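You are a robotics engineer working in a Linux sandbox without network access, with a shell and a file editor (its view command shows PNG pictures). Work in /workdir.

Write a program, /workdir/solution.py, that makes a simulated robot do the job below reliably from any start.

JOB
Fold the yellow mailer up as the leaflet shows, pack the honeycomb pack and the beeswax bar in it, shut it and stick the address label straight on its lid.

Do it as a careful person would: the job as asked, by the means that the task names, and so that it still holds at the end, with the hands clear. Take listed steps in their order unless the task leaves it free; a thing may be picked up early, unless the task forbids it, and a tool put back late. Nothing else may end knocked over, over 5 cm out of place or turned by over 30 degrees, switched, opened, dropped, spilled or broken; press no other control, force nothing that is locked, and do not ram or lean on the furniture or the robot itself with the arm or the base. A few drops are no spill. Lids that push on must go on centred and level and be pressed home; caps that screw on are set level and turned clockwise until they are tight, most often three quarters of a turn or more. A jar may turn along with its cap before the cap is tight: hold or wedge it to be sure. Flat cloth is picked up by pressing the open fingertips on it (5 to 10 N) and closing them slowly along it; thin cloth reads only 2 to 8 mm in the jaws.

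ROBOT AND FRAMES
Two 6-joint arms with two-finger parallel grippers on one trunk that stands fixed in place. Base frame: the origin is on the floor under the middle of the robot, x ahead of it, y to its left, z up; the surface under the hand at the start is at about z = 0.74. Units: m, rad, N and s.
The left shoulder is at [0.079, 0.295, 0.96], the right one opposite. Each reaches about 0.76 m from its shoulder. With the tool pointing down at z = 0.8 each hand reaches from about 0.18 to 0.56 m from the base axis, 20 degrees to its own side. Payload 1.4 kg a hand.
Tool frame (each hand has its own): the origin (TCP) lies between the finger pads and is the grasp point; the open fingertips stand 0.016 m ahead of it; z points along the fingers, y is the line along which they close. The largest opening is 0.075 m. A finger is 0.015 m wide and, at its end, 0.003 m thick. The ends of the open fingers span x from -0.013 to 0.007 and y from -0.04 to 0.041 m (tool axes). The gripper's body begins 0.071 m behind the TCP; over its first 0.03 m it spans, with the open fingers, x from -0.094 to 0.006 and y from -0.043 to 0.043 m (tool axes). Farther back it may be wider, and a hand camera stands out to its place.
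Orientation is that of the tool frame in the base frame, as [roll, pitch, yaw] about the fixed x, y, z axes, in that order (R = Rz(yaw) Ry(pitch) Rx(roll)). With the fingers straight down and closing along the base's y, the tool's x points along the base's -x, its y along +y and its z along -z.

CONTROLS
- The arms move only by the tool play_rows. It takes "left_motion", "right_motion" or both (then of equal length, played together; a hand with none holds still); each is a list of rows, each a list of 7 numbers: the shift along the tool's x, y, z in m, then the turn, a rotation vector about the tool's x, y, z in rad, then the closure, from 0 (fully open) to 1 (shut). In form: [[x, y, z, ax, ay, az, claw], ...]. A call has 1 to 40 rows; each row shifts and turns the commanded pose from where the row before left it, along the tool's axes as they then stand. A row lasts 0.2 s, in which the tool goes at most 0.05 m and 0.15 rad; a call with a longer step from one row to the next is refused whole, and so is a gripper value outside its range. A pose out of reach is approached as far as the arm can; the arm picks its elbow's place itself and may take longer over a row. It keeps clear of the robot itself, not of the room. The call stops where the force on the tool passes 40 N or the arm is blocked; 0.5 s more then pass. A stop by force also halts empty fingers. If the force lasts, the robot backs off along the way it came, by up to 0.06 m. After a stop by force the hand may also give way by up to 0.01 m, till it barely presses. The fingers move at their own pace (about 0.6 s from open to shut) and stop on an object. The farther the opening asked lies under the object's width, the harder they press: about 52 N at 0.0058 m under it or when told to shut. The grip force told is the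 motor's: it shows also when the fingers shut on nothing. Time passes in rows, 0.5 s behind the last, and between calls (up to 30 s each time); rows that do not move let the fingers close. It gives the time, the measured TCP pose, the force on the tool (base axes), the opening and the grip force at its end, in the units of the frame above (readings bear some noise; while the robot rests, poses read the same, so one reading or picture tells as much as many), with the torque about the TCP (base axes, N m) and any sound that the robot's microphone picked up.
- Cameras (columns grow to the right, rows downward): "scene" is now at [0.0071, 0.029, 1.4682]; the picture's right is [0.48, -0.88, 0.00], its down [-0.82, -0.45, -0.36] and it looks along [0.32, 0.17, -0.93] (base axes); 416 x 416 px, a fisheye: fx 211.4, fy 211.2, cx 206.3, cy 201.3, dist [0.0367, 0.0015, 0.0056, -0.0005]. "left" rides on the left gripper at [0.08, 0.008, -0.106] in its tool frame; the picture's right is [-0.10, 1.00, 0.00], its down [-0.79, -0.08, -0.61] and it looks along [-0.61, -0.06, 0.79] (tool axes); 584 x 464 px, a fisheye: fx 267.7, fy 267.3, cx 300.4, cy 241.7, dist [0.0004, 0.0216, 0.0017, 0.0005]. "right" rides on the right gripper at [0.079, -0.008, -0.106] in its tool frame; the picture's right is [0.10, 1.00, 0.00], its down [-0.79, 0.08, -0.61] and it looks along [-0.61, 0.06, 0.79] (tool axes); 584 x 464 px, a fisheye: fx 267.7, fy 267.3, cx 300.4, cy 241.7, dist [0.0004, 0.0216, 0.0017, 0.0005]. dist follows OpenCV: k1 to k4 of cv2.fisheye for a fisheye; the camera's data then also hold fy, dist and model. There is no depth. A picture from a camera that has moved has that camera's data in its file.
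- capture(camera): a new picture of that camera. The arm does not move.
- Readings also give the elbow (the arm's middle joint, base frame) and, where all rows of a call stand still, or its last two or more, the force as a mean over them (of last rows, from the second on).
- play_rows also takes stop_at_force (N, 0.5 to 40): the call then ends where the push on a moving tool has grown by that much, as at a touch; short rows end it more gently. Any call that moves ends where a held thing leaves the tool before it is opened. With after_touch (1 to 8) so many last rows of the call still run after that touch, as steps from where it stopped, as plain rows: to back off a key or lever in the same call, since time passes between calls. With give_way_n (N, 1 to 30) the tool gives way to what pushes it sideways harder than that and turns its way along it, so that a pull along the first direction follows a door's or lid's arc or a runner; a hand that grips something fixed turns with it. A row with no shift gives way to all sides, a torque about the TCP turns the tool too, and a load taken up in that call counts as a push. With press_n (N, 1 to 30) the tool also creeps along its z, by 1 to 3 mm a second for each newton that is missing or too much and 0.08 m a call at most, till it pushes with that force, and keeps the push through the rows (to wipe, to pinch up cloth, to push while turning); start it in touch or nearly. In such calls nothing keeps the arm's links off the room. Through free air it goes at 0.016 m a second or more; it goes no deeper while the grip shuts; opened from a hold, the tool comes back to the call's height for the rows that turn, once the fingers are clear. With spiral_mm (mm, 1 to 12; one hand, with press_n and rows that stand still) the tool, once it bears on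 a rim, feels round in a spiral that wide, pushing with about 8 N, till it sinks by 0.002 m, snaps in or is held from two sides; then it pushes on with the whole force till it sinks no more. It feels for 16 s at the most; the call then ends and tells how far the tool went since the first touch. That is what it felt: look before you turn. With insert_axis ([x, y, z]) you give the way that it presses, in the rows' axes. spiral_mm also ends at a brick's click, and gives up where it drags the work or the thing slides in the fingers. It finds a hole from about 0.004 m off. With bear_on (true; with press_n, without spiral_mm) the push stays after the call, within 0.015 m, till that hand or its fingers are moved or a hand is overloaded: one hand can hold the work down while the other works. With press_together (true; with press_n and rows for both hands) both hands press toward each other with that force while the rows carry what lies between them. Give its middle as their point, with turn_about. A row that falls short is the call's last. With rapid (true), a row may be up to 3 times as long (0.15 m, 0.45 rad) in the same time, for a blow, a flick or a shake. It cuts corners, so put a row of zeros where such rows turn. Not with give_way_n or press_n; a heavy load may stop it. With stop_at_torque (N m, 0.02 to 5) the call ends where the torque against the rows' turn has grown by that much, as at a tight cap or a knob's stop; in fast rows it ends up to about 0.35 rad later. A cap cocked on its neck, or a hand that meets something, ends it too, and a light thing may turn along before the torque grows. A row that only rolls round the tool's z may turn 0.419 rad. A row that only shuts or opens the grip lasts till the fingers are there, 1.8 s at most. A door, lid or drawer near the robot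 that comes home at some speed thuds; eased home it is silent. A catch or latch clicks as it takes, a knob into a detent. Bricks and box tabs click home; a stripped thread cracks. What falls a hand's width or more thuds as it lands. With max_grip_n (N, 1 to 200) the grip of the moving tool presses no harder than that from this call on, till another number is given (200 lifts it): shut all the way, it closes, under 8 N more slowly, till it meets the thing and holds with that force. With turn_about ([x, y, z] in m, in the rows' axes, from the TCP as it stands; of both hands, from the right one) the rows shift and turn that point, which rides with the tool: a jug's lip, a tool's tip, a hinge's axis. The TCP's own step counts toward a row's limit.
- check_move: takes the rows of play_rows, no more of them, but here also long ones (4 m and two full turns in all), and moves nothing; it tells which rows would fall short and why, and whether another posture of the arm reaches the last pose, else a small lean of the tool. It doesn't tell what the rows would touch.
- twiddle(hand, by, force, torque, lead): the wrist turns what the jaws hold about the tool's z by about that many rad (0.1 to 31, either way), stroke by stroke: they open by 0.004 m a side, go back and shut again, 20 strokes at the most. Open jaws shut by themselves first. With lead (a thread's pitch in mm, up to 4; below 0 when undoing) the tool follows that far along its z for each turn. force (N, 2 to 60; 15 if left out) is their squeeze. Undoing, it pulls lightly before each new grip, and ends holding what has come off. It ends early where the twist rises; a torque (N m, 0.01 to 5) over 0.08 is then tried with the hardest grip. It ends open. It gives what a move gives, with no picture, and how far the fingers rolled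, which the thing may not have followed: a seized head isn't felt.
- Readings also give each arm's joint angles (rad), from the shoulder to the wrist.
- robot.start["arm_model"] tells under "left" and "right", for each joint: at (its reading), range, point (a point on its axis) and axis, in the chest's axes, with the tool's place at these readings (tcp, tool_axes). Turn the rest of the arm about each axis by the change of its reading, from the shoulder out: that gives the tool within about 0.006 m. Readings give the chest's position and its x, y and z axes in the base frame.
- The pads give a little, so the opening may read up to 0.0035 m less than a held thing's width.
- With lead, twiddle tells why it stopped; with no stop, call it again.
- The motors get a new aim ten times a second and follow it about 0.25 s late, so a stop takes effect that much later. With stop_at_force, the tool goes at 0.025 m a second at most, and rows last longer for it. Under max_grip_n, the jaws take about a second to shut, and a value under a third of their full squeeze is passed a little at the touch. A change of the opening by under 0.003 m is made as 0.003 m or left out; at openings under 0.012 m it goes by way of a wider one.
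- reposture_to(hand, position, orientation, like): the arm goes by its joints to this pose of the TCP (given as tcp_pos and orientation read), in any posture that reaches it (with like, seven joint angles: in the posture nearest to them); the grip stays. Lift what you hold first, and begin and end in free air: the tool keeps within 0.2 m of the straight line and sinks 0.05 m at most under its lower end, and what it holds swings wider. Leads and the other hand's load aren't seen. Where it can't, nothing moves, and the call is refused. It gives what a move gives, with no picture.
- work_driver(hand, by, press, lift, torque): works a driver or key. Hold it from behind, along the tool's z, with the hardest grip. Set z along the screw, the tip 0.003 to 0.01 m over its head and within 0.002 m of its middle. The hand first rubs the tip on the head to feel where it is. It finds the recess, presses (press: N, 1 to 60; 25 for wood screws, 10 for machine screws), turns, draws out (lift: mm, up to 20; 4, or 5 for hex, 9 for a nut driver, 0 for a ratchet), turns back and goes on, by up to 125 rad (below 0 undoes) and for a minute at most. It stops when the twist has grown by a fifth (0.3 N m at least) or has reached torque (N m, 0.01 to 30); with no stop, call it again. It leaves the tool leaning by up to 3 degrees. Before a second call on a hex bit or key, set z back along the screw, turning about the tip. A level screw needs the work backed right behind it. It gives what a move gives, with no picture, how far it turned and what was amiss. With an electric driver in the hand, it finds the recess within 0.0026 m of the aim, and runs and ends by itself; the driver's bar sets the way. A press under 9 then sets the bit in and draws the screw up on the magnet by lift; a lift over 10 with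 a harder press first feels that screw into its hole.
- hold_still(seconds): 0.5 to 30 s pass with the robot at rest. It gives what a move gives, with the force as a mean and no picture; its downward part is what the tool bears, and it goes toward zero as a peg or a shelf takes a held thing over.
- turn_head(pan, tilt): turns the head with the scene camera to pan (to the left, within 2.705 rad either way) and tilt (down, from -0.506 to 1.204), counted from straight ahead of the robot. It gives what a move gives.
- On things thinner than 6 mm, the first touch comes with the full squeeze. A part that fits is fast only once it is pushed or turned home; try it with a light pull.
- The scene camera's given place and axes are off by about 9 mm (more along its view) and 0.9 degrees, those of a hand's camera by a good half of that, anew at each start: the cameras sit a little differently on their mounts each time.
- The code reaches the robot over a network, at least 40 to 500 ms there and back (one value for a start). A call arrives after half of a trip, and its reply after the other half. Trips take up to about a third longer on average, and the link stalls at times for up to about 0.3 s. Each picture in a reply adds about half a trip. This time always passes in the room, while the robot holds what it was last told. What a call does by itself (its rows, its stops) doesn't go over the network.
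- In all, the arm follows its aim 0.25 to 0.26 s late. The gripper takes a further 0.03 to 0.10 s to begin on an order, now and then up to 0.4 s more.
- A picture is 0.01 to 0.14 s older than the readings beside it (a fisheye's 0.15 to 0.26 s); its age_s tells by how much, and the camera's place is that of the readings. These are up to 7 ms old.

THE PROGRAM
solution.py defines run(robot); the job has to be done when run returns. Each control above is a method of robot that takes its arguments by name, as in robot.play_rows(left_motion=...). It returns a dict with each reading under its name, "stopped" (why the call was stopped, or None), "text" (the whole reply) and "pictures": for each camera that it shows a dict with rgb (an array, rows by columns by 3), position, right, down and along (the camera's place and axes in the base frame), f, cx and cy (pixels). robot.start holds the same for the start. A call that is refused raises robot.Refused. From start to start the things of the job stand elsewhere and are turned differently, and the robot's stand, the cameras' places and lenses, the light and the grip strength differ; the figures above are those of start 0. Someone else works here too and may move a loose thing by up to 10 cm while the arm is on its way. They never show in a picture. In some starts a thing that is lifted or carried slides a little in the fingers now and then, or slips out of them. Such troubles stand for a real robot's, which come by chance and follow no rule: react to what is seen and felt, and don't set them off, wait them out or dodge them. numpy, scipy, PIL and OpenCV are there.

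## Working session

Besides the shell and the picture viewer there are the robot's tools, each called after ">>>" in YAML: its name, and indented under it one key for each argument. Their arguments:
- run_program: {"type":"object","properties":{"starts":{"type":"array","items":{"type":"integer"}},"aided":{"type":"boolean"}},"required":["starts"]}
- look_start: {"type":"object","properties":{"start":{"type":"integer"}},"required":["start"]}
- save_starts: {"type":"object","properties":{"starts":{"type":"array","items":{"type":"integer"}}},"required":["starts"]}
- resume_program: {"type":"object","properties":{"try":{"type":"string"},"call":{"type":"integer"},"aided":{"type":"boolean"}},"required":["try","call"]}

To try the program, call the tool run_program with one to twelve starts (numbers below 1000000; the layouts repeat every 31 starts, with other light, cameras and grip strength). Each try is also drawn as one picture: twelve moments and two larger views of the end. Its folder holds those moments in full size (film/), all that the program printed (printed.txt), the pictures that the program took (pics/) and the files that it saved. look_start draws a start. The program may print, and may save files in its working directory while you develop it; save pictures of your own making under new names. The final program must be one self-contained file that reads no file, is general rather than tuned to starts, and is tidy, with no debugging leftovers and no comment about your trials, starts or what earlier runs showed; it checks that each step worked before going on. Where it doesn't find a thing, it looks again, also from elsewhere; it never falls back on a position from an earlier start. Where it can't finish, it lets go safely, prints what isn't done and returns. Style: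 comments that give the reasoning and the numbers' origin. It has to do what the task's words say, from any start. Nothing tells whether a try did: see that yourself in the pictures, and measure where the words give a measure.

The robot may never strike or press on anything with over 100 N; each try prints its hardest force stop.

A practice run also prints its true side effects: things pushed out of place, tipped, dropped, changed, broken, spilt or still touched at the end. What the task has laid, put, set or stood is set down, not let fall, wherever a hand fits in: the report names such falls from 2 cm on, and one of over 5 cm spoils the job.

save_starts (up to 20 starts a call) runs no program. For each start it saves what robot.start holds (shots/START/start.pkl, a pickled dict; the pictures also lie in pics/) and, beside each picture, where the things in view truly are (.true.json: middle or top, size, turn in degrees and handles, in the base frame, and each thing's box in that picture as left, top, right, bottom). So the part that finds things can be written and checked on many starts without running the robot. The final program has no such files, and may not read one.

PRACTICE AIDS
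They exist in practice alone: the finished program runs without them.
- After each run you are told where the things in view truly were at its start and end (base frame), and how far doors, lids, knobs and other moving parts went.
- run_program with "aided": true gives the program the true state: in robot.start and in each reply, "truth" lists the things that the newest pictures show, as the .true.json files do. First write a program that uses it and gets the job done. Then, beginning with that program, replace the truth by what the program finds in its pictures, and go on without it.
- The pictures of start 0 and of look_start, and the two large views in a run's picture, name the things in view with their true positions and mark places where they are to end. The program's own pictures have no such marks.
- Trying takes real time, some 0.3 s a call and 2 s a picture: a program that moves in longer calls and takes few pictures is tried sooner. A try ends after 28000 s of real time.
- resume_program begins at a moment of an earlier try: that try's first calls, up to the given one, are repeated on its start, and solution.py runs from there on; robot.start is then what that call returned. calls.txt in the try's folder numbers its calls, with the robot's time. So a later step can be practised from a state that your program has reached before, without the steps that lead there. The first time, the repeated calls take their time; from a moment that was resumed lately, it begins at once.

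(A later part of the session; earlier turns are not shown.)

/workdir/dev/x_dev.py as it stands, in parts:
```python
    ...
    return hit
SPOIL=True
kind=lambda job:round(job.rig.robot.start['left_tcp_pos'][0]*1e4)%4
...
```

```bash
cd /workdir/dev; sed -i 's/^SPOIL=True/SPOIL=False/' x_dev.py; python3 wrap.py w; python3 final.py; sed -n 1,400p ../solution.py
```

```text
unused {'run': 2276, 'numpy': 10, '_': 2284}
undefined set()
self.* unset set()
2288 lines; over {110: 180, 120: 0, 130: 0, 140: 0, 150: 0}
"""Fold a flat mailer into a box, pack two goods in it, shut it and stick a label on its lid.  The parts of this file,
in order: the arms; the mailer's shape; seeing; room on the table; what all steps need; the steps. Places are in metres
in the base frame, and in mm in the axes of the mailer or of a thing. Turns and folds are in degrees. """
import contextlib
import itertools
import re
from functools import partial

import cv2
import numpy as np
from scipy.spatial import ConvexHull, cKDTree
from scipy.spatial.transform import Rotation
from scipy.stats import qmc

HANDS = ("left", "right")
# the height of the table's top, as given with the job
TABLE = 0.74
X, Y, UP = np.eye(3)


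class Upset(Exception):
    """A step has gone wrong in a way that a fresh look and another try may mend."""


class Unfinished(Exception):
    """The job cannot go on."""


def unit(v):
    v = np.asarray(v, float)
    return v / np.linalg.norm(v)


def rot(v):
    """Rotation matrix of a rotation vector (Rodrigues)."""
    return cv2.Rodrigues(np.asarray(v, float))[0]


def rotvec(R):
    return Rotation.from_matrix(R).as_rotvec()


def rx(deg):
    return rot([np.radians(deg), 0, 0])


def rz(deg):
    return rot([0, 0, np.radians(deg)])


def cross(a, b):
    """For single vectors this is much faster than np.cross, and time passes while the program computes."""
    return np.array([a[1] * b[2] - a[2] * b[1], a[2] * b[0] - a[0] * b[2], a[0] * b[1] - a[1] * b[0]])


def skin(corners, spacing):
    """Points all over the convex hull of some corners, about spacing apart."""
    corners, points = np.array(corners, float), []
    for a, b, c in corners[ConvexHull(corners).simplices]:
        n = int(max(np.linalg.norm(b - a), np.linalg.norm(c - a), np.linalg.norm(c - b)) / spacing) + 1
        points += [a + (b - a) * i / n + (c - a) * j / n for i in range(n + 1) for j in range(n + 1 - i)]
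    points = np.array(points)
    return points[np.unique(np.round(points / spacing), axis=0, return_index=True)[1]]


def block(xs, ys, zs):
    """The points of a grid; with two values each, the corners of a block."""
    return np.array([[x, y, z] for x in xs for y in ys for z in zs], float)


def tube(a, b, radius, rings):
    """Points on a cylinder from a to b."""
    u = unit(cross(b - a, [0.3, 0.5, 0.8]))
    v = cross(unit(b - a), u)
    turn = np.arange(10)[:, None] * np.pi / 5
    return (np.linspace(a, b, rings)[:, None] + radius * (np.cos(turn) * u + np.sin(turn) * v)).reshape(-1, 3)


# ======== The arms

# the tool's axes with the fingers straight down, and the fingertips' place in the tool frame
DOWN = np.diag([-1.0, 1.0, -1.0])
TIP = np.array([0.0, 0.0, 0.016])
# Seven angles are read for six joints; the third never changes.
JOINTS = [0, 1, 3, 4, 5, 6]
# The joints are springs, in N m a radian: this is how far each one lags behind its order under a known push.
STIFFNESS = np.array([250, 300, 250, 12, 12, 9.0])
# The hand's shape in tool axes. A finger is a triangular blade: straight on the camera's side, sloping by 45 degrees on
# the other, 3 mm thick at its end. Behind it come the gripper's body, its motor and the camera on a stalk.
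BLADE = np.r_[skin(np.r_[block((6, -6), (0, 3), (16,)), block((6,), (0, 22), (-55,)),
                         block((-60,), (0, 24), (-35, -55))], 6),
              skin(np.r_[block((6,), (0, 22), (-55, -71)), block((-60,), (0, 24), (-35,)),
                         block((-100,), (0, 28), (-45, -71))], 10)] / 1000
PALM = np.r_[skin(block((-94, 6), (-43, 43), (-101, -71)), 12),
             tube(np.array([-44, 0, -101]), np.array([-44, 0, -200]), 33, 7),
             tube(np.array([-10, 0, -100]), np.array([80, 0, -122]), 12, 8),
             skin(block((68, 98), (-22, 22), (-136, -104)), 10)] / 1000


class Arm:
    """One arm's kinematics, as read and as it truly stands."""

    # points on what the hand carries, in tool axes
    load = np.zeros((0, 3))

    def __init__(self, name, start):
        m = start["arm_model"][name]
        self.name = name
        chest = np.array(start["chest position"])
        self.at = np.array(m["at"])[JOINTS]
        self.range = np.array(m["range"])[JOINTS]
        self.point = np.array(m["point"])[JOINTS] + chest
        self.axis = np.array([unit(m["axis"][j]) for j in JOINTS])
        self.tcp = np.array(m["tcp"]) + chest
        self.tool = Rotation.from_matrix(np.array(m["tool_axes"]).T).as_matrix()
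        # errors: 6 joint offsets, foot turn and shift, camera mount turn and shift
        self.err = np.zeros(18)
        # how far ahead the hand has to stay at the height of the trunk's edge: the robot keeps 20 mm off that
        self.limit = 0.156
        self.aim = None
        self.read(start)
        self.sync()
        self.q_home = self.q

    def read(self, reply):
        n = self.name
        self.q = np.array(reply[n + "_joint angles"])[JOINTS]
        self.p = np.array(reply[n + "_tcp_pos"])
        self.R = Rotation.from_euler("xyz", reply[n + "_orientation"]).as_matrix()
        self.force = np.array(reply.get(n + "_mean force", reply[n + "_wrist_force"]))
        self.width = reply[n + "_grip_width"]

    def sync(self):
        """Take the place where the arm stands for the one that it was last sent to."""
        self.cmd = (self.p, self.R)
        self.aim = Aim(*self.pose(), self.aim.claw if self.aim else 0.0)
        self.q_goal = self.q

    def chain(self, q):
        """The tool's place and axes as they would be read, and each joint's axis and a point on it."""
        R, t = np.eye(3), np.zeros(3)
        axes, points = [], []
        for j in range(6):
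            a, p = R @ self.axis[j], R @ self.point[j] + t
            axes.append(a)
            points.append(p)
            Q = rot(a * (q[j] - self.at[j]))
            R, t = Q @ R, Q @ (t - p) + p
        return R @ self.tcp + t, R @ self.tool, np.array(axes), np.array(points)

    def true_chain(self, q, err=None):
        """The same with the arm's errors: where it truly stands."""
        err = self.err if err is None else err
        p, R, axes, points = self.chain(q + err[:6])
        F, foot = rot(err[6:9]), self.point[0]
        return F @ (p - foot) + foot + err[9:12], F @ R, axes @ F.T, (points - foot) @ F.T + foot + err[9:12]

    def exact_q(self):
        """Joint angles refined by the pose reading, which has more digits."""
        p, R, axes, points = self.chain(self.q)
        J = np.vstack([np.cross(axes, p - points).T, axes.T * 0.1])
        e = np.r_[self.p - p, rotvec(self.R @ R.T) * 0.1]
        return self.q + np.linalg.solve(J.T @ J + 1e-4 * np.eye(6), J.T @ e)

    def pose(self):
        """True place of the shut fingertips and the tool's axes."""
        p, R = self.true_chain(self.exact_q())[:2]
        return p + R @ TIP, R

    def solve(self, tip, R, q):
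        """Joint angles for a true pose, and how far they miss it. Damped Newton steps; a radian counts as 0.2 m."""
        p = tip - R @ TIP
        for _ in range(40):
            pq, Rq, axes, points = self.true_chain(q)
            e = np.r_[p - pq, rotvec(R @ Rq.T) * 0.2]
            miss = np.linalg.norm(e)
            if miss < 2e-5:
                break
            J = np.vstack([np.cross(axes, pq - points).T, axes.T * 0.2])
            step = np.linalg.solve(J.T @ J + 1e-5 * np.eye(6), J.T @ e)
            step *= min(1.0, 0.4 / np.abs(step).max())
            new = np.clip(q + step, self.range[:, 0] + 0.01, self.range[:, 1] - 0.01)
            if np.abs(new - q).max() < 1e-5:
                break
            q = new
        return q, miss

    def posture(self, aim):
        """The joint angles for an aim; None unless there is room to spare at the joints and the elbow is not yet
        straight."""
        # the fourth joint lies about 0.25 m behind the fingertips, which rules most poses out at once
        if np.linalg.norm(aim.tip() + aim.R @ [-0.044, 0, -0.256] - self.point[1]) > 0.55:
            return None
        q, miss = self.solve(aim.tip(), aim.R, self.q_home)
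        points = self.chain(q)[3]
        spare = np.minimum(q - self.range[:, 0], self.range[:, 1] - q).min()
        bent = np.linalg.norm(points[3] - points[1]) < 0.497
        return q if miss < 1e-3 and spare > 0.08 and bent else None

    def aim_at(self, q, claw):
        p, R = self.true_chain(q)[:2]
        return Aim(p + R @ TIP, R, claw)

    def shape(self, q, claw):
        """Points on the hand, the wrist and the forearm."""
        p, R, axes, at = self.true_chain(q)
        finger = BLADE + [0, 0.0375 * (1 - claw), 0]
        return np.r_[np.r_[finger, finger * [1, -1, 1], PALM, self.load] @ R.T + p,
                     tube(at[3] - 0.038 * axes[3], at[3] + 0.038 * axes[3], 0.033, 5),
                     tube(at[4] - 0.07 * axes[4], at[4] + 0.02 * axes[4], 0.03, 6),
                     tube(at[3], at[2] + 0.04 * UP, 0.03, 14)]

    def sweep(self, aims):
        """The arm's shape at each of some aims."""
        return np.vstack([self.shape(self.solve(aim.tip(), aim.R, self.q_home)[0], aim.claw) for aim in aims])

    def order(self, q, aim):
        """The pose to command for an aim that has these joint angles. To push, the soft joints are sent beyond it."""
        axes, points = self.true_chain(q)[2:]
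        torques = np.cross(axes, aim.p - points) @ aim.push + axes @ aim.twist
        return self.chain(q + torques / STIFFNESS)[:2]

    def row(self, aim):
        """The row that takes the commanded pose to an aim."""
        self.q_goal = self.solve(aim.tip(), aim.R, self.q_goal)[0]
        (p, R), (p0, R0) = self.order(self.q_goal, aim), self.cmd
        shift, turn = R0.T @ (p - p0), rotvec(R0.T @ R)
        # a row that would be too long is cut to the limit of 0.05 m and 0.15 rad; the next one makes up for it
        part = 1 / max(1, np.linalg.norm(shift) / 0.0495, np.linalg.norm(turn) / 0.149)
        self.cmd, self.aim = (p0 + R0 @ shift * part, R0 @ rot(turn * part)), aim
        return [float(v) for v in np.r_[shift * part, turn * part, aim.claw]]

    def where(self):
        """True place of the tool point that the last aim was about."""
        tip, R = self.pose()
        return tip + R @ (self.aim.at - TIP)


class Aim:
    """Where a point of the tool (at) is to be, the tool's axes, the closure, and the force and torque to exert."""

    def __init__(self, p, R, claw, at=TIP, push=(0, 0, 0), twist=(0, 0, 0)):
        self.p, self.R, self.claw = np.asarray(p, float), R, float(claw)
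        self.at, self.push, self.twist = np.asarray(at, float), np.asarray(push, float), np.asarray(twist, float)

    def tip(self):
        return self.p + self.R @ (TIP - self.at)

    def but(self, shift=0.0, **changes):
        """A copy that is shifted or otherwise changed."""
        values = dict(p=self.p + shift, R=self.R, claw=self.claw, at=self.at, push=self.push, twist=self.twist)
        return Aim(**{**values, **changes})

    def turned(self, point, Q):
        return self.but(p=point + Q @ (self.p - point), R=Q @ self.R)

    def toward(self, other, t):
        """The aim at a part t of the way to another."""
        p = self.p + self.R @ (other.at - self.at)
        R = self.R @ rot(rotvec(self.R.T @ other.R) * t)
        return Aim(p + (other.p - p) * t, R, other.claw, other.at, self.push + (other.push - self.push) * t,
                   self.twist + (other.twist - self.twist) * t)


class Rig:
    """Both arms: turns aims into rows, and keeps the readings."""

    def __init__(self, robot):
        self.robot = robot
        self.reply, self.clicks, self.blocked = robot.start, 0, set()
        self.arms = {h: Arm(h, robot.start) for h in HANDS}

    def note(self, reply):
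        self.reply = reply
        self.clicks += (reply.get("heard") or "").count("click")
        for arm in self.arms.values():
            arm.read(reply)
        return reply

    def anchor(self, hand):
        """Rows are relative; an absolute order to stay put tells what the commanded pose is."""
        arm = self.arms[hand]
        p, R = arm.p, arm.R
        try:
            self.note(self.robot.reposture_to(hand=hand, position=p.tolist(),
                                              orientation=Rotation.from_matrix(R).as_euler("xyz").tolist(),
                                              like=list(self.reply[hand + "_joint angles"])))
        except self.robot.Refused:
            pass
        arm.sync()
        arm.cmd = (p, R)

    def move(self, paths, step=0.035, turn=0.12, rest=0, tries=3, **options):
        """paths: {hand: [Aim, ...]}, equally long, with straight lines between. A row goes at most a step and a turn,
        and adds at most 3 N. rest: the number of still rows at the end."""
        steps = {hand: [] for hand in paths}
        for goals in zip(*paths.values()):
            starts = [(steps[hand] or [self.arms[hand].aim])[-1] for hand in paths]
            n = max(max(1, np.linalg.norm(b.tip() - a.tip()) / step, np.linalg.norm(rotvec(a.R.T @ b.R)) / turn,
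                        np.linalg.norm(b.push - a.push) / 3) for a, b in zip(starts, goals))
            for hand, a, b in zip(paths, starts, goals):
                steps[hand] += [a.toward(b, t) for t in np.linspace(0, 1, int(np.ceil(n - 1e-6)) + 1)[1:]]
        steps = {hand: aims + aims[-1:] * rest for hand, aims in steps.items()}
        count = len(steps[hand])
        for first in range(0, count, 40):
            rows = {hand + "_motion": [self.arms[hand].row(aim) for aim in aims[first:first + 40]]
                    for hand, aims in steps.items()}
            reply = self.note(self.robot.play_rows(**rows, **options))
            if reply["stopped"] or "out of reach" in reply["text"]:
                # Unlike a row that falls short, a stop voids the commands of both arms, so a hand that was holding has
                # to bear on again.
                resting = {hand: [arm.aim] for hand, arm in self.arms.items() if hand not in paths and reply["stopped"]}
                for hand in (*paths, *resting):
                    self.anchor(hand)
                if resting and tries:
                    self.move(resting, tries=0)
                short = re.search(r"out of reach.*?row (\d+)", reply["text"])
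                row = re.search(r"row (\d+) \((\w+) hand", reply["stopped"] or "")
                lost = row and "left the tool" in reply["stopped"]
                if lost and len(self.arms[row[2]].load):
                    self.arms[row[2]].load = Arm.load
                    raise Upset("a thing has slipped out of the fingers")
                # Card that springs off a finger also counts as a thing lost, and a row that falls short ends the call.
                # The move then goes on; only a blocked moving hand is a reason to give it up.
                if reply["stopped"] and (not row or row[2] in paths and not lost):
                    self.blocked.update(paths)
                    raise Upset("a hand has met something in its way")
                done = first + (int(row[1]) - 1 if row else int(short[1]) if short else count)
                if done < count and not tries:
                    # the same choice of pose would fail again, so later choices keep farther off the trunk
                    for hand in paths:
                        self.arms[hand].limit += 0.008
                    raise Upset("a hand does not get there")
                if done < count:
                    self.move({hand: aims[done:] for hand, aims in steps.items()}, step, turn, 0, tries - 1, **options)
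                return

    def go(self, hand, *path, **options):
        self.move({hand: path}, **options)

    def wait(self, seconds):
        self.note(self.robot.hold_still(seconds=seconds))


def tool(jaws, camera, lean=0.0, pitch=0.0):
    """Tool axes: fingers down, closing along jaws, the camera on the given side; the tips are then swung
    away from the camera by pitch and toward jaws by lean (degrees)."""
    x = cross(UP, jaws)
    x = unit(x) * np.sign(x @ camera)
    R = np.c_[x, cross(-UP, x), -UP]
    return rot(cross(-UP, unit(jaws)) * np.radians(lean)) @ rot(cross(UP, x) * np.radians(pitch)) @ R


def fingertip(R, toward, opening):
    """The tool point at the gripping face's end, on the finger that lies toward this direction. It is the corner
    on the camera's side, which is lowest when the tips swing away from the camera."""
    return TIP + [0.006, np.sign(R[:, 1] @ toward) * opening / 2000, 0]


def corner(R):
    """The lowest corner of the shut fingertips."""
    return TIP + [0.006, -0.003 * np.sign(R[2, 1]), 0]


def claw(opening):
    """The closure for an opening in mm, of 75 at the most."""
    return 1 - opening / 75


# ======== The mailer's shape

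# The blank as it lies flat, measured on its outline, in mm: x to its right, y toward the lid, origin in the middle of
# the floor. Each panel: its parent, a point of its crease, the way it points from there, and its outline. CARD is its
# thickness.
CARD = 2.6
PANELS = {
    "floor": (None, (0, 0), (0, 1), [(-98, -59), (98, -59), (98, 59), (-98, 59)]),
    "front": ("floor", (0, -59), (0, -1), [(-94.7, -59), (-94.7, -116.5), (94.7, -116.5), (94.7, -59)]),
    "back": ("floor", (0, 59), (0, 1), [(94.7, 59), (94.7, 117), (-94.7, 117), (-94.7, 59)]),
    "lid": ("back", (0, 117), (0, 1), [(87, 117), (87, 231.7), (-87, 231.7), (-87, 117)]),
    "tuck": ("lid", (0, 231.7), (0, 1), [(82.5, 231.7), (82.5, 262), (80, 274), (74, 281), (64, 284), (-64, 284),
                                         (-74, 281), (-80, 274), (-82.5, 262), (-82.5, 231.7)]),
}
# the panels on the right; those on the left are their mirror images
SIDE_PANELS = {
    "front ear": ("front", (94.7, -88), [(94.7, -114.8), (123, -113.2), (148.5, -100), (148.5, -62), (94.7, -62)]),
    "back ear": ("back", (94.7, 88), [(94.7, 62), (148.5, 62), (148.5, 100), (123, 113.2), (94.7, 114.8)]),
    "wing": ("lid", (87, 188),
             [(87, 119.5), (100, 123.5), (110, 131), (122, 146), (135.5, 168), (135.5, 209), (87, 225.5)]),
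    "outer": ("floor", (98, 0), [(98, -60.5), (156, -60.5), (156, 60.5), (98, 60.5)]),
    "top": ("outer", (156, 0), [(156, -56.5), (163, -56.3), (163, 56.3), (156, 56.5)]),
    "inner": ("top", (163, 0), [(163, -56.3), (218, -53.5), (218, 53.5), (163, 56.3)]),
}
SIGN = {"left": -1, "right": 1}
for _side, _s in SIGN.items():
    for _name, (_parent, _at, _outline) in SIDE_PANELS.items():
        PANELS[f"{_side} {_name}"] = (f"{_side} {_parent}" if _parent in SIDE_PANELS else _parent,
                                      (_s * _at[0], _at[1]), (_s, 0), [(_s * x, y) for x, y in _outline[::_s]])
# the corners of each panel and of the four locking tabs, and points all over each panel
SLABS = [(name, np.array([(x, y, z) for x, y in outline for z in (-CARD / 2, CARD / 2)]))
```

```bash
cd /workdir/dev; sed -n 400,800p ../solution.py
```

```text
SLABS = [(name, np.array([(x, y, z) for x, y in outline for z in (-CARD / 2, CARD / 2)]))
         for name, (*_, outline) in PANELS.items()]
SLABS += [(side + " inner", block((s * 218, s * 220.5), (t * 21, t * 41), (-CARD / 2, CARD / 2)))
          for side, s in SIGN.items() for t in (-1, 1)]
FACES = {name: skin([(x, y, z) for x, y in panel[3] for z in (-0.1, 0.1)], 5) for name, panel in PANELS.items()}


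class Box:
    """Where the mailer is and how far each crease is folded (degrees)."""

    # The band of background that a search expects round it. Blur, and a camera that stands 2 cm nearer than it is
    # said to, make the blank seem 1 cm wider on each side, so the band has to be much wider than that.
    margin = 0.04

    def __init__(self, x, y, yaw, angles=None):
        self.x, self.y, self.yaw = x, y, yaw
        self.angles = dict.fromkeys(PANELS, 0.0) if angles is None else dict(angles)

    @property
    def R(self):
        return rz(self.yaw)

    def p(self, x, y, z):
        """A place given in the mailer's axes (mm over the table), in the base frame."""
        return np.array([self.x, self.y, TABLE]) + self.R @ np.array([x, y, z], float) / 1000

    def local(self, p):
        """The reverse of p."""
        return self.R.T @ (p - [self.x, self.y, TABLE]) * 1000

    def frames(self, angles=None):
        """For each panel the turn and shift that take the flat card's middle plane to the mailer's axes."""
        angles = {**self.angles, **(angles or {})}
        frames = {"floor": (np.eye(3), np.array([0, 0, CARD / 2]))}
        for name, (parent, at, out, _) in PANELS.items():
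            if parent:
                R, t = frames[parent]
                Q, at = rot(np.array([out[1], -out[0], 0]) * np.radians(angles[name])), np.array([*at, 0])
                frames[name] = (R @ Q, t + R @ (at - Q @ at))
        return frames

    def on(self, name, point, angles=None):
        """A point of a panel (as given on the flat blank) and the panel's axes, in the base frame."""
        R, t = self.frames(angles)[name]
        return self.p(*(R @ np.array(point, float) + t)), self.R @ R

    def at(self, x, y, yaw, **angles):
        """The same mailer elsewhere, or with some creases changed."""
        return Box(x, y, yaw, {**self.angles, **angles})

    def bodies(self):
        """The corners of each convex part, in the base frame."""
        frames, R, middle = self.frames(), self.R, self.p(0, 0, 0)
        return [(corners @ frames[name][0].T + frames[name][1]) @ R.T / 1000 + middle for name, corners in SLABS]

    def standing(self, angles=None, but=()):
        """Points on all the card that stands clear of the table."""
        points = np.vstack([FACES[name] @ R.T + t
                            for name, (R, t) in self.frames(angles).items() if name == "floor" or name not in but])
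        return points[points[:, 2] > 12] @ self.R.T / 1000 + self.p(0, 0, 0)

    def spots(self):
        """Places (mailer's axes) where a fingertip can press: on card that lies flat, away from edges and from what
        stands."""
        frames = self.frames()
        # a drawing of the blank with one pixel to a mm
        flat = np.zeros((420, 460), np.uint8)
        for name, (*_, outline) in PANELS.items():
            if frames[name][0][2, 2] > 0.99:
                cv2.fillPoly(flat, [np.int32(outline) + [230, 125]], 1)
        inside = cv2.distanceTransform(flat, cv2.DIST_L2, 5)
        spots = np.array([(x, y, CARD) for x in range(-210, 211, 15)
                          for y in range(-105, 280, 15) if inside[y + 125, x + 230] > 22])
        standing = self.standing()
        if len(standing):
            tree = cKDTree((standing - self.p(0, 0, 0)) @ self.R[:, :2] * 1000)
            spots = spots[tree.query(spots[:, :2])[0] > 70]
        return spots


class Thing:
    """A block: its middle, the way its length points, its size in mm, and the height that it lies at."""

    margin = 0.012

    def __init__(self, x, y, yaw, size, base=TABLE):
        self.x, self.y, self.yaw, self.size, self.base = x, y, yaw, size, base

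    def p(self, x, y, z):
        return np.array([self.x, self.y, self.base]) + rz(self.yaw) @ np.array([x, y, z], float) / 1000

    def at(self, x, y, yaw):
        return Thing(x, y, yaw, self.size, self.base)

    def bodies(self):
        length, width, height = self.size
        corners = block((-length / 2, length / 2), (-width / 2, width / 2), (0, height))
        return [corners @ rz(self.yaw).T / 1000 + self.p(0, 0, 0)]

    def points(self):
        return skin(self.bodies()[0], 0.006)


# ======== Seeing

# A raster over the table, on which pictures and shapes are compared: rows run along x, columns along y.
CELL = 0.0025
CORNER = np.array([0.05, -0.85])
RASTER = np.stack(np.meshgrid(np.arange(400), np.arange(680), indexing="ij"), -1) * CELL + CORNER


def cells(xy):
    """Column and row of places on the table."""
    return ((xy - CORNER) / CELL)[..., ::-1]


def fill(shapes):
    """The cells inside some convex shapes, each given by points on the table."""
    mask = np.zeros(RASTER.shape[:2], np.uint8)
    for shape in shapes:
        cv2.fillConvexPoly(mask, cv2.convexHull(np.int32(cells(shape[:, :2]) * 16)), 1, shift=4)
    return mask > 0


def distance(mask):
    """How far each cell is from the nearest marked one."""
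    return np.minimum(cv2.distanceTransform(np.uint8(~mask), cv2.DIST_L2, 5) * CELL, 9)


def grown(mask, by):
    return distance(mask) <= by


def warmth(rgb):
    """Red against blue, nearly free of the brightness. The 30 keeps dark grain from counting as a colour."""
    return (rgb[..., 0] - rgb[..., 2]) / (rgb.sum(-1) + 30)


class View:
    """A picture and the true place of its camera. Things are found by their outlines against the blue table."""

    def __init__(self, picture, p, R):
        self.lens, self.p, self.R = picture, p, R
        rgb = cv2.GaussianBlur(picture["rgb"].astype(np.float32), (0, 0), 0.7)
        # The bluest pixels are the table's; giving it one colour takes the camera's cast and brightness out.
        # The warmth is then -0.13 for the table, -0.05 to 0 for grey and white, and 0.22 for yellow.
        warm = warmth(rgb)
        rgb *= [105, 130, 160] / np.median(rgb[warm < np.percentile(warm, 2) + 0.03], axis=0)
        warm, light = warmth(rgb), rgb.mean(-1)
        # Only white is bright in all three colours. A closing takes out the label's print, which would pass for its
        # edge.
        disc = cv2.getStructuringElement(cv2.MORPH_ELLIPSE, (7, 7))
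        self.warm, self.paper = warm, cv2.morphologyEx(rgb.min(-1), cv2.MORPH_CLOSE, disc)
        table, yellow = (warm < -0.085) & (light < 190), warm > 0.1
        kinds = {"yellow": (yellow, table),
                 "pale": (~table & (light > 105), table),
                 "dark": (~table & ~yellow & (light < 125), table),
                 "white": (self.paper > 165, self.paper < 155)}
        # 1 where a pixel has the colour of that kind of thing, -1 where it has that of its background
        self.signs = {kind: np.float32(inside) - outside for kind, (inside, outside) in kinds.items()}
        # Inside the box all is yellow, but the goods are some 40 levels brighter than the shade right beside them.
        self.signs["bright"] = np.clip((light - cv2.GaussianBlur(light, (0, 0), 3.5)) / 15, -1, 1)
        self.maps = {}

    def project(self, points):
        """Columns and rows of some points, by OpenCV's fisheye model."""
        d = (points - self.p) @ self.R
        r = np.hypot(d[..., 0], d[..., 1]) + 1e-9
        angle = np.arctan2(r, d[..., 2])
        scale = angle * np.polyval([*self.lens["dist"][::-1], 1], angle ** 2) / r
        return d[..., :2] * scale[..., None] * [self.lens["f"], self.lens["fy"]] + [self.lens["cx"], self.lens["cy"]]

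    def shadow(self, points):
        """Where the rays through some points meet the table."""
        d = points - self.p
        return self.p[:2] + d[..., :2] * (TABLE - self.p[2]) / np.minimum(d[..., 2:], -0.01)

    def pixels(self, image, uv):
        return cv2.remap(image, np.float32(uv), None, cv2.INTER_LINEAR)

    def map(self, kind):
        """The signs of a kind of colour, as seen on the table's raster."""
        if kind not in self.maps:
            self.maps[kind] = self.pixels(self.signs[kind],
                                          self.project(np.dstack([RASTER, np.full(RASTER.shape[:2], TABLE)])))
        return self.maps[kind]

    def covers(self, *things):
        """The cells of the raster that some things hide from this camera."""
        return fill(self.shadow(body) for thing in things for body in thing.bodies())

    def agreement(self, box):
        """The area of yellow less that of the table within the mailer's silhouette, in square cm."""
        return self.map("yellow")[self.covers(box)].sum() * CELL ** 2 * 1e4

    def misses(self, thing):
        """How much of the table shows well inside a thing's silhouette, in square cm. Hands in the way do not count."""
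        return np.sum(self.map("yellow")[~grown(~self.covers(thing), 0.008)] < -0.5) * CELL ** 2 * 1e4

    def match(self, thing, kind, reach, turns, blind=False, instead=-1):
        """Slide and turn a thing's silhouette to where it is filled and has background all round: the thing there, and
        a score up to 1. The blind cells count as background instead (-1), or not at all (0)."""
        pad = int(reach / CELL)
        signs = np.pad(np.where(blind, np.float32(instead), self.map(kind)), pad)
        best = (-1, thing)
        for turn in turns:
            inside = self.covers(thing.at(thing.x, thing.y, thing.yaw + turn))
            if not inside.any():
                continue
            near = grown(inside, thing.margin)
            col, row, width, height = cv2.boundingRect(np.uint8(near))
            ring = near & ~inside
            template = (inside / inside.sum() - ring / ring.sum())[row:row + height, col:col + width]
            scores = cv2.matchTemplate(signs[row:row + height + 2 * pad, col:col + width + 2 * pad],
                                       np.float32(template / 2), cv2.TM_CCORR)
            _, score, _, (dy, dx) = cv2.minMaxLoc(scores)
            if score > best[0]:
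                best = (score, thing.at(thing.x + (dx - pad) * CELL, thing.y + (dy - pad) * CELL, thing.yaw + turn))
        return best[1], best[0]

    def outline(self, bodies):
        """Points on the silhouette of some convex bodies, as mixtures of their corners, and the outward normals in the
        picture."""
        corners = np.vstack(bodies)
        flat, uv = self.shadow(corners), self.project(corners)
        firsts = np.cumsum([0] + [len(body) for body in bodies])
        hulls = [a + cv2.convexHull(np.float32(flat[a:b] * 1000), returnPoints=False)[:, 0]
                 for a, b in zip(firsts, firsts[1:])]
        tail, head = np.concatenate(hulls), np.concatenate([np.roll(hull, -1) for hull in hulls])
        side = (flat[head] - flat[tail]) @ [[0, -1], [1, 0]]
        side /= np.linalg.norm(side, axis=1, keepdims=True) + 1e-12
        counts = np.minimum(np.linalg.norm(uv[head] - uv[tail], axis=1) // 3, 30).astype(int)
        edge = np.repeat(np.arange(len(tail)), counts)
        mix = np.zeros((len(edge), len(corners)))
        mix[range(len(edge)), head[edge]] = along = np.concatenate([(np.arange(n) + 0.5) / max(n, 1) for n in counts])
        mix[range(len(edge)), tail[edge]] = 1 - along
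        points = mix @ corners
        # a point counts where no other body lies within three pixels of it
        pixel = np.linalg.norm(points - self.p, axis=1, keepdims=True) / self.lens["f"]
        beyond = self.shadow(points) + side[edge] * 3 * pixel
        outside = beyond @ side.T > np.sum(flat[tail] * side, 1)
        free = np.logical_or.reduceat(outside, np.cumsum([0] + [len(hull) for hull in hulls[:-1]]), axis=1).all(1)
        at = self.project(points)
        normal = (self.project(points + 1e-3 * (corners[head] - corners[tail])[edge]) - at) @ [[0, 1], [-1, 0]]
        return mix[free], at[free], (normal / np.linalg.norm(normal, axis=1, keepdims=True))[free]

    def edges(self, at, normal, kind, radius):
        """Along each normal, how far off the step from the thing's colour to its background lies, and whether there is
        one."""
        steps = np.arange(-radius - 3, radius + 3.1, 0.5)
        uv = at[:, None] + steps[:, None] * normal[:, None]
        # shade and shadows change the warmth little; only the white label is better told by its brightness
        value, sign = self.pixels(self.paper if kind == "white" else self.warm, uv), self.pixels(self.signs[kind], uv)
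        slope = (value[:, 4:-8] - value[:, 8:-4]) * (1 - 0.5 * np.abs(steps[6:-6]) / radius)
        slope *= (sign[:, 1:-11] > 0.5) & (sign[:, 11:-1] < -0.5)
        k = slope.argmax(1)
        window = value[np.arange(len(k))[:, None], k[:, None] + np.arange(13)]
        # the edge lies where a sharp step would hold the same amount of the thing's colour
        share = (window - window[:, -1:]) / np.maximum(window[:, :1] - window[:, -1:], 1e-6)
        return steps[k] + (np.clip(share, 0, 1).sum(1) - 0.5) / 2, slope.max(1) > 0

    def fit(self, make, spread, kind, radii):
        """Fit the bodies make(x) to the picture, with x expected about 0 within spread. Gives x, its information
        matrix, and the part of the outline that was found where the fit puts it."""
        spread = np.r_[spread, 0.5]
        x, H, found = np.zeros(len(spread)), np.eye(len(spread)), 0.0
        for radius in radii:
            mix, at, normal = self.outline(make(x[:-1] * spread[:-1]))
            if len(at) == 0:
                break
            off, seen = self.edges(at, normal, kind, radius)
            # the last unknown is a bias in pixels, by which blur and shading move all edges outward
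            J = [np.sum((self.project(mix @ np.vstack(make(((x + dx) * spread)[:-1]))) - at) * normal, 1) / 0.01
                 for dx in np.eye(len(x))[:-1] * 0.01]
            J = np.c_[np.transpose(J), np.full(len(at), spread[-1])][seen]
            off, step = off[seen] - x[-1] * spread[-1], np.zeros(len(x))
            # edges that lie far off the fit count less and less, since they belong to something else
            for scale in np.geomspace(radius, max(radius / 6, 0.6), 6):
                weight = 1 / (1 + ((off - J @ step) / scale) ** 2) ** 2
                H = J.T @ (J * weight[:, None]) + np.eye(len(x))
                step = np.linalg.solve(H, J.T @ (off * weight) - x)
            x, found = x + step, np.sum(np.abs(off - J @ step) < 1.5) / len(at)
        return (x * spread)[:-1], np.linalg.inv((np.linalg.inv(H) * np.outer(spread, spread))[:-1, :-1]), found

    def refine(self, thing, kind, loose=None, radii=(5, 3, 2)):
        """The thing's place by its edges. loose: the creases that are fitted too, with the doubt about each in
        degrees."""
        loose = loose or {}
        moved = lambda x: thing.at(thing.x + x[0], thing.y + x[1], thing.yaw + x[2],
                                   **{n: thing.angles[n] + d for n, d in zip(loose, x[3:])})
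        x, _, found = self.fit(lambda x: moved(x).bodies(), [0.01, 0.01, 8, *loose.values()], kind, radii)
        return moved(x), found


class Eyes:
    """Takes pictures, and learns from the flat blank where the cameras and the hands truly are."""

    # The errors to expect, from the few degrees and millimetres by which the readings are said to be off. Of an arm:
    # joint offsets, turn and shift of its foot, turn and shift of its camera. Of the head's camera: turn and shift.
    ARM = np.repeat([0.03, 0.02, 0.003, 0.008, 0.004], [6, 3, 3, 3, 3])
    HEAD = np.array([0.012, 0.012, 0.012, 0.006, 0.006, 0.009])
    # what that leaves unexplained in one picture: sag and play of the joints
    PLAY = np.repeat([0.002, 0.0007], 3)

    def __init__(self, rig):
        self.rig = rig
        self.head = np.zeros(6)
        self.blanks, self.sights = [], []

    def place(self, camera, picture, q, err):
        """The camera's true place and axes, for given errors."""
        p = np.array(picture["position"])
        R = Rotation.from_matrix(np.c_[picture["right"], picture["down"], picture["along"]]).as_matrix()
        if camera == "scene":
            return p + R @ err[3:], R @ rot(err[:3])
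        arm = self.rig.arms[camera]
        (p0, R0), (p1, R1) = arm.chain(q)[:2], arm.true_chain(q, err)[:2]
        return p1 + R1 @ (R0.T @ (p - p0) + err[15:]), R1 @ rot(err[12:15]) @ R0.T @ R

    def view(self, camera="scene"):
        """A new picture."""
        picture, arm = self.rig.robot.capture(camera=camera)["pictures"][camera], self.rig.arms.get(camera)
        q = arm.exact_q() if arm else None
        view = View(picture, *self.place(camera, picture, q, arm.err if arm else self.head))
        view.source = (camera, picture, q)
        return view

    def sight(self, view):
        """Note where a camera stands as told by the newest blank's outline, if enough of that is seen."""
        blank = self.blanks[-1]
        seen, _ = view.match(blank, "yellow", 0.04, range(-9, 10, 3))
        bodies = seen.bodies()
        # to turn and shift the camera is to move the blank the other way
        x, H, found = view.fit(lambda x: [(body - view.p - x[3:]) @ rot(x[:3]) + view.p for body in bodies],
                               np.repeat([0.04, 0.012], 3), "yellow", (20, 12, 7, 4, 2, 2))
        if found > 0.3:
            weights = np.linalg.cholesky(np.linalg.inv(np.linalg.inv(H) * 4 + np.diag(self.PLAY ** 2))).T
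            self.sights.append((view.source, len(self.blanks) - 1, seen, view.p + x[3:], rot(x[:3]) @ view.R, weights))

    def calibrate(self):
        """The errors of both arms and the head's camera, and the blank's places, that explain all sights best."""
        spread = np.r_[self.ARM, self.ARM, self.HEAD, [0.03, 0.03, 3] * len(self.blanks)]
        start = np.r_[np.zeros(42), np.ravel([(b.x, b.y, b.yaw) for b in self.blanks])]

        def misfit(x):
            v = start + x * spread
            errors, out = dict(left=v[:18], right=v[18:36], scene=v[36:42]), [x]
            for (camera, picture, q), k, seen, p, R, weights in self.sights:
                blank = Box(*v[42 + 3 * k:45 + 3 * k])
                p1, R1 = self.place(camera, picture, q, errors[camera])
                out.append(weights @ np.r_[rotvec(seen.R @ blank.R.T @ R1 @ R.T), seen.p(*blank.local(p1)) - p])
            return np.concatenate(out)

        # the problem is nearly linear, so one Jacobian serves; reweighting keeps a bad sight from pulling
        x = (np.r_[self.rig.arms["left"].err, self.rig.arms["right"].err, self.head, start[42:]] - start) / spread
        off = misfit(x)
        J = np.transpose([(misfit(x + dx) - off) / 0.01 for dx in np.eye(len(x)) * 0.01])
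        for turn in range(8):
            weight = np.r_[np.ones(len(x)),
                           np.repeat(1 / (1 + np.mean(off[len(x):].reshape(-1, 6) ** 2, 1) * (turn > 1) / 4), 6)]
            x = x - np.linalg.solve(J.T @ (J * weight[:, None]), J.T @ (off * weight))
            off = misfit(x)
        v = start + x * spread
        self.rig.arms["left"].err, self.rig.arms["right"].err, self.head = v[:18], v[18:36], v[36:42]
        self.blanks = [Box(*pose) for pose in v[42:].reshape(-1, 3)]


# ======== Room on the table

def patches(*rectangles):
    """Points 10 mm apart over some rectangles (x from, x to, y from, y to)."""
    return np.vstack([block(np.linspace(x0, x1, int(abs(x1 - x0) / 10) + 2),
                            np.linspace(y0, y1, int((y1 - y0) / 10) + 2), [0])
                      for x0, x1, y0, y1 in rectangles])


def look_up(image, points):
    """The raster's values at some places."""
    col, row = np.moveaxis(np.round(cells(points[..., :2])).astype(int), -1, 0)
    return image[np.clip(row, 0, image.shape[0] - 1), np.clip(col, 0, image.shape[1] - 1)]


def placed(points, box):
    """Points in the mailer's axes, in the base frame."""
    return points @ box.R.T / 1000 + box.p(0, 0, 0)


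# The room that each part of the work takes, in the mailer's axes: the card, and the parts of a hand that are lower than
# the feeder's top (on the right) or the goods' (on the left). The figures follow from the hand's shape and its aims.
BLANK = np.vstack([np.linspace([*a, 0], [*b, 0], 5) for *_, outline in PANELS.values()
                   for a, b in zip(outline, outline[1:] + outline[:1])])
FLAT_WORK = np.r_[BLANK, patches((140, 213, 60, 185), (-272, -218, -45, 50), (-190, -140, 60, 145))]
ROLL_WORK = patches((-130, 330, -65, 60), (220, 300, -168, -65), (218, 264, 60, 95))
LID_WORK = patches((-150, 150, -90, 90))
# The blank turns about a point 50 mm behind the floor's middle, where its enclosing circle is least.
PIVOT = np.array([0, 50, 0])


class Table:
    """The table's top and what stands on it besides the things of the job, as the scene camera shows it."""
```

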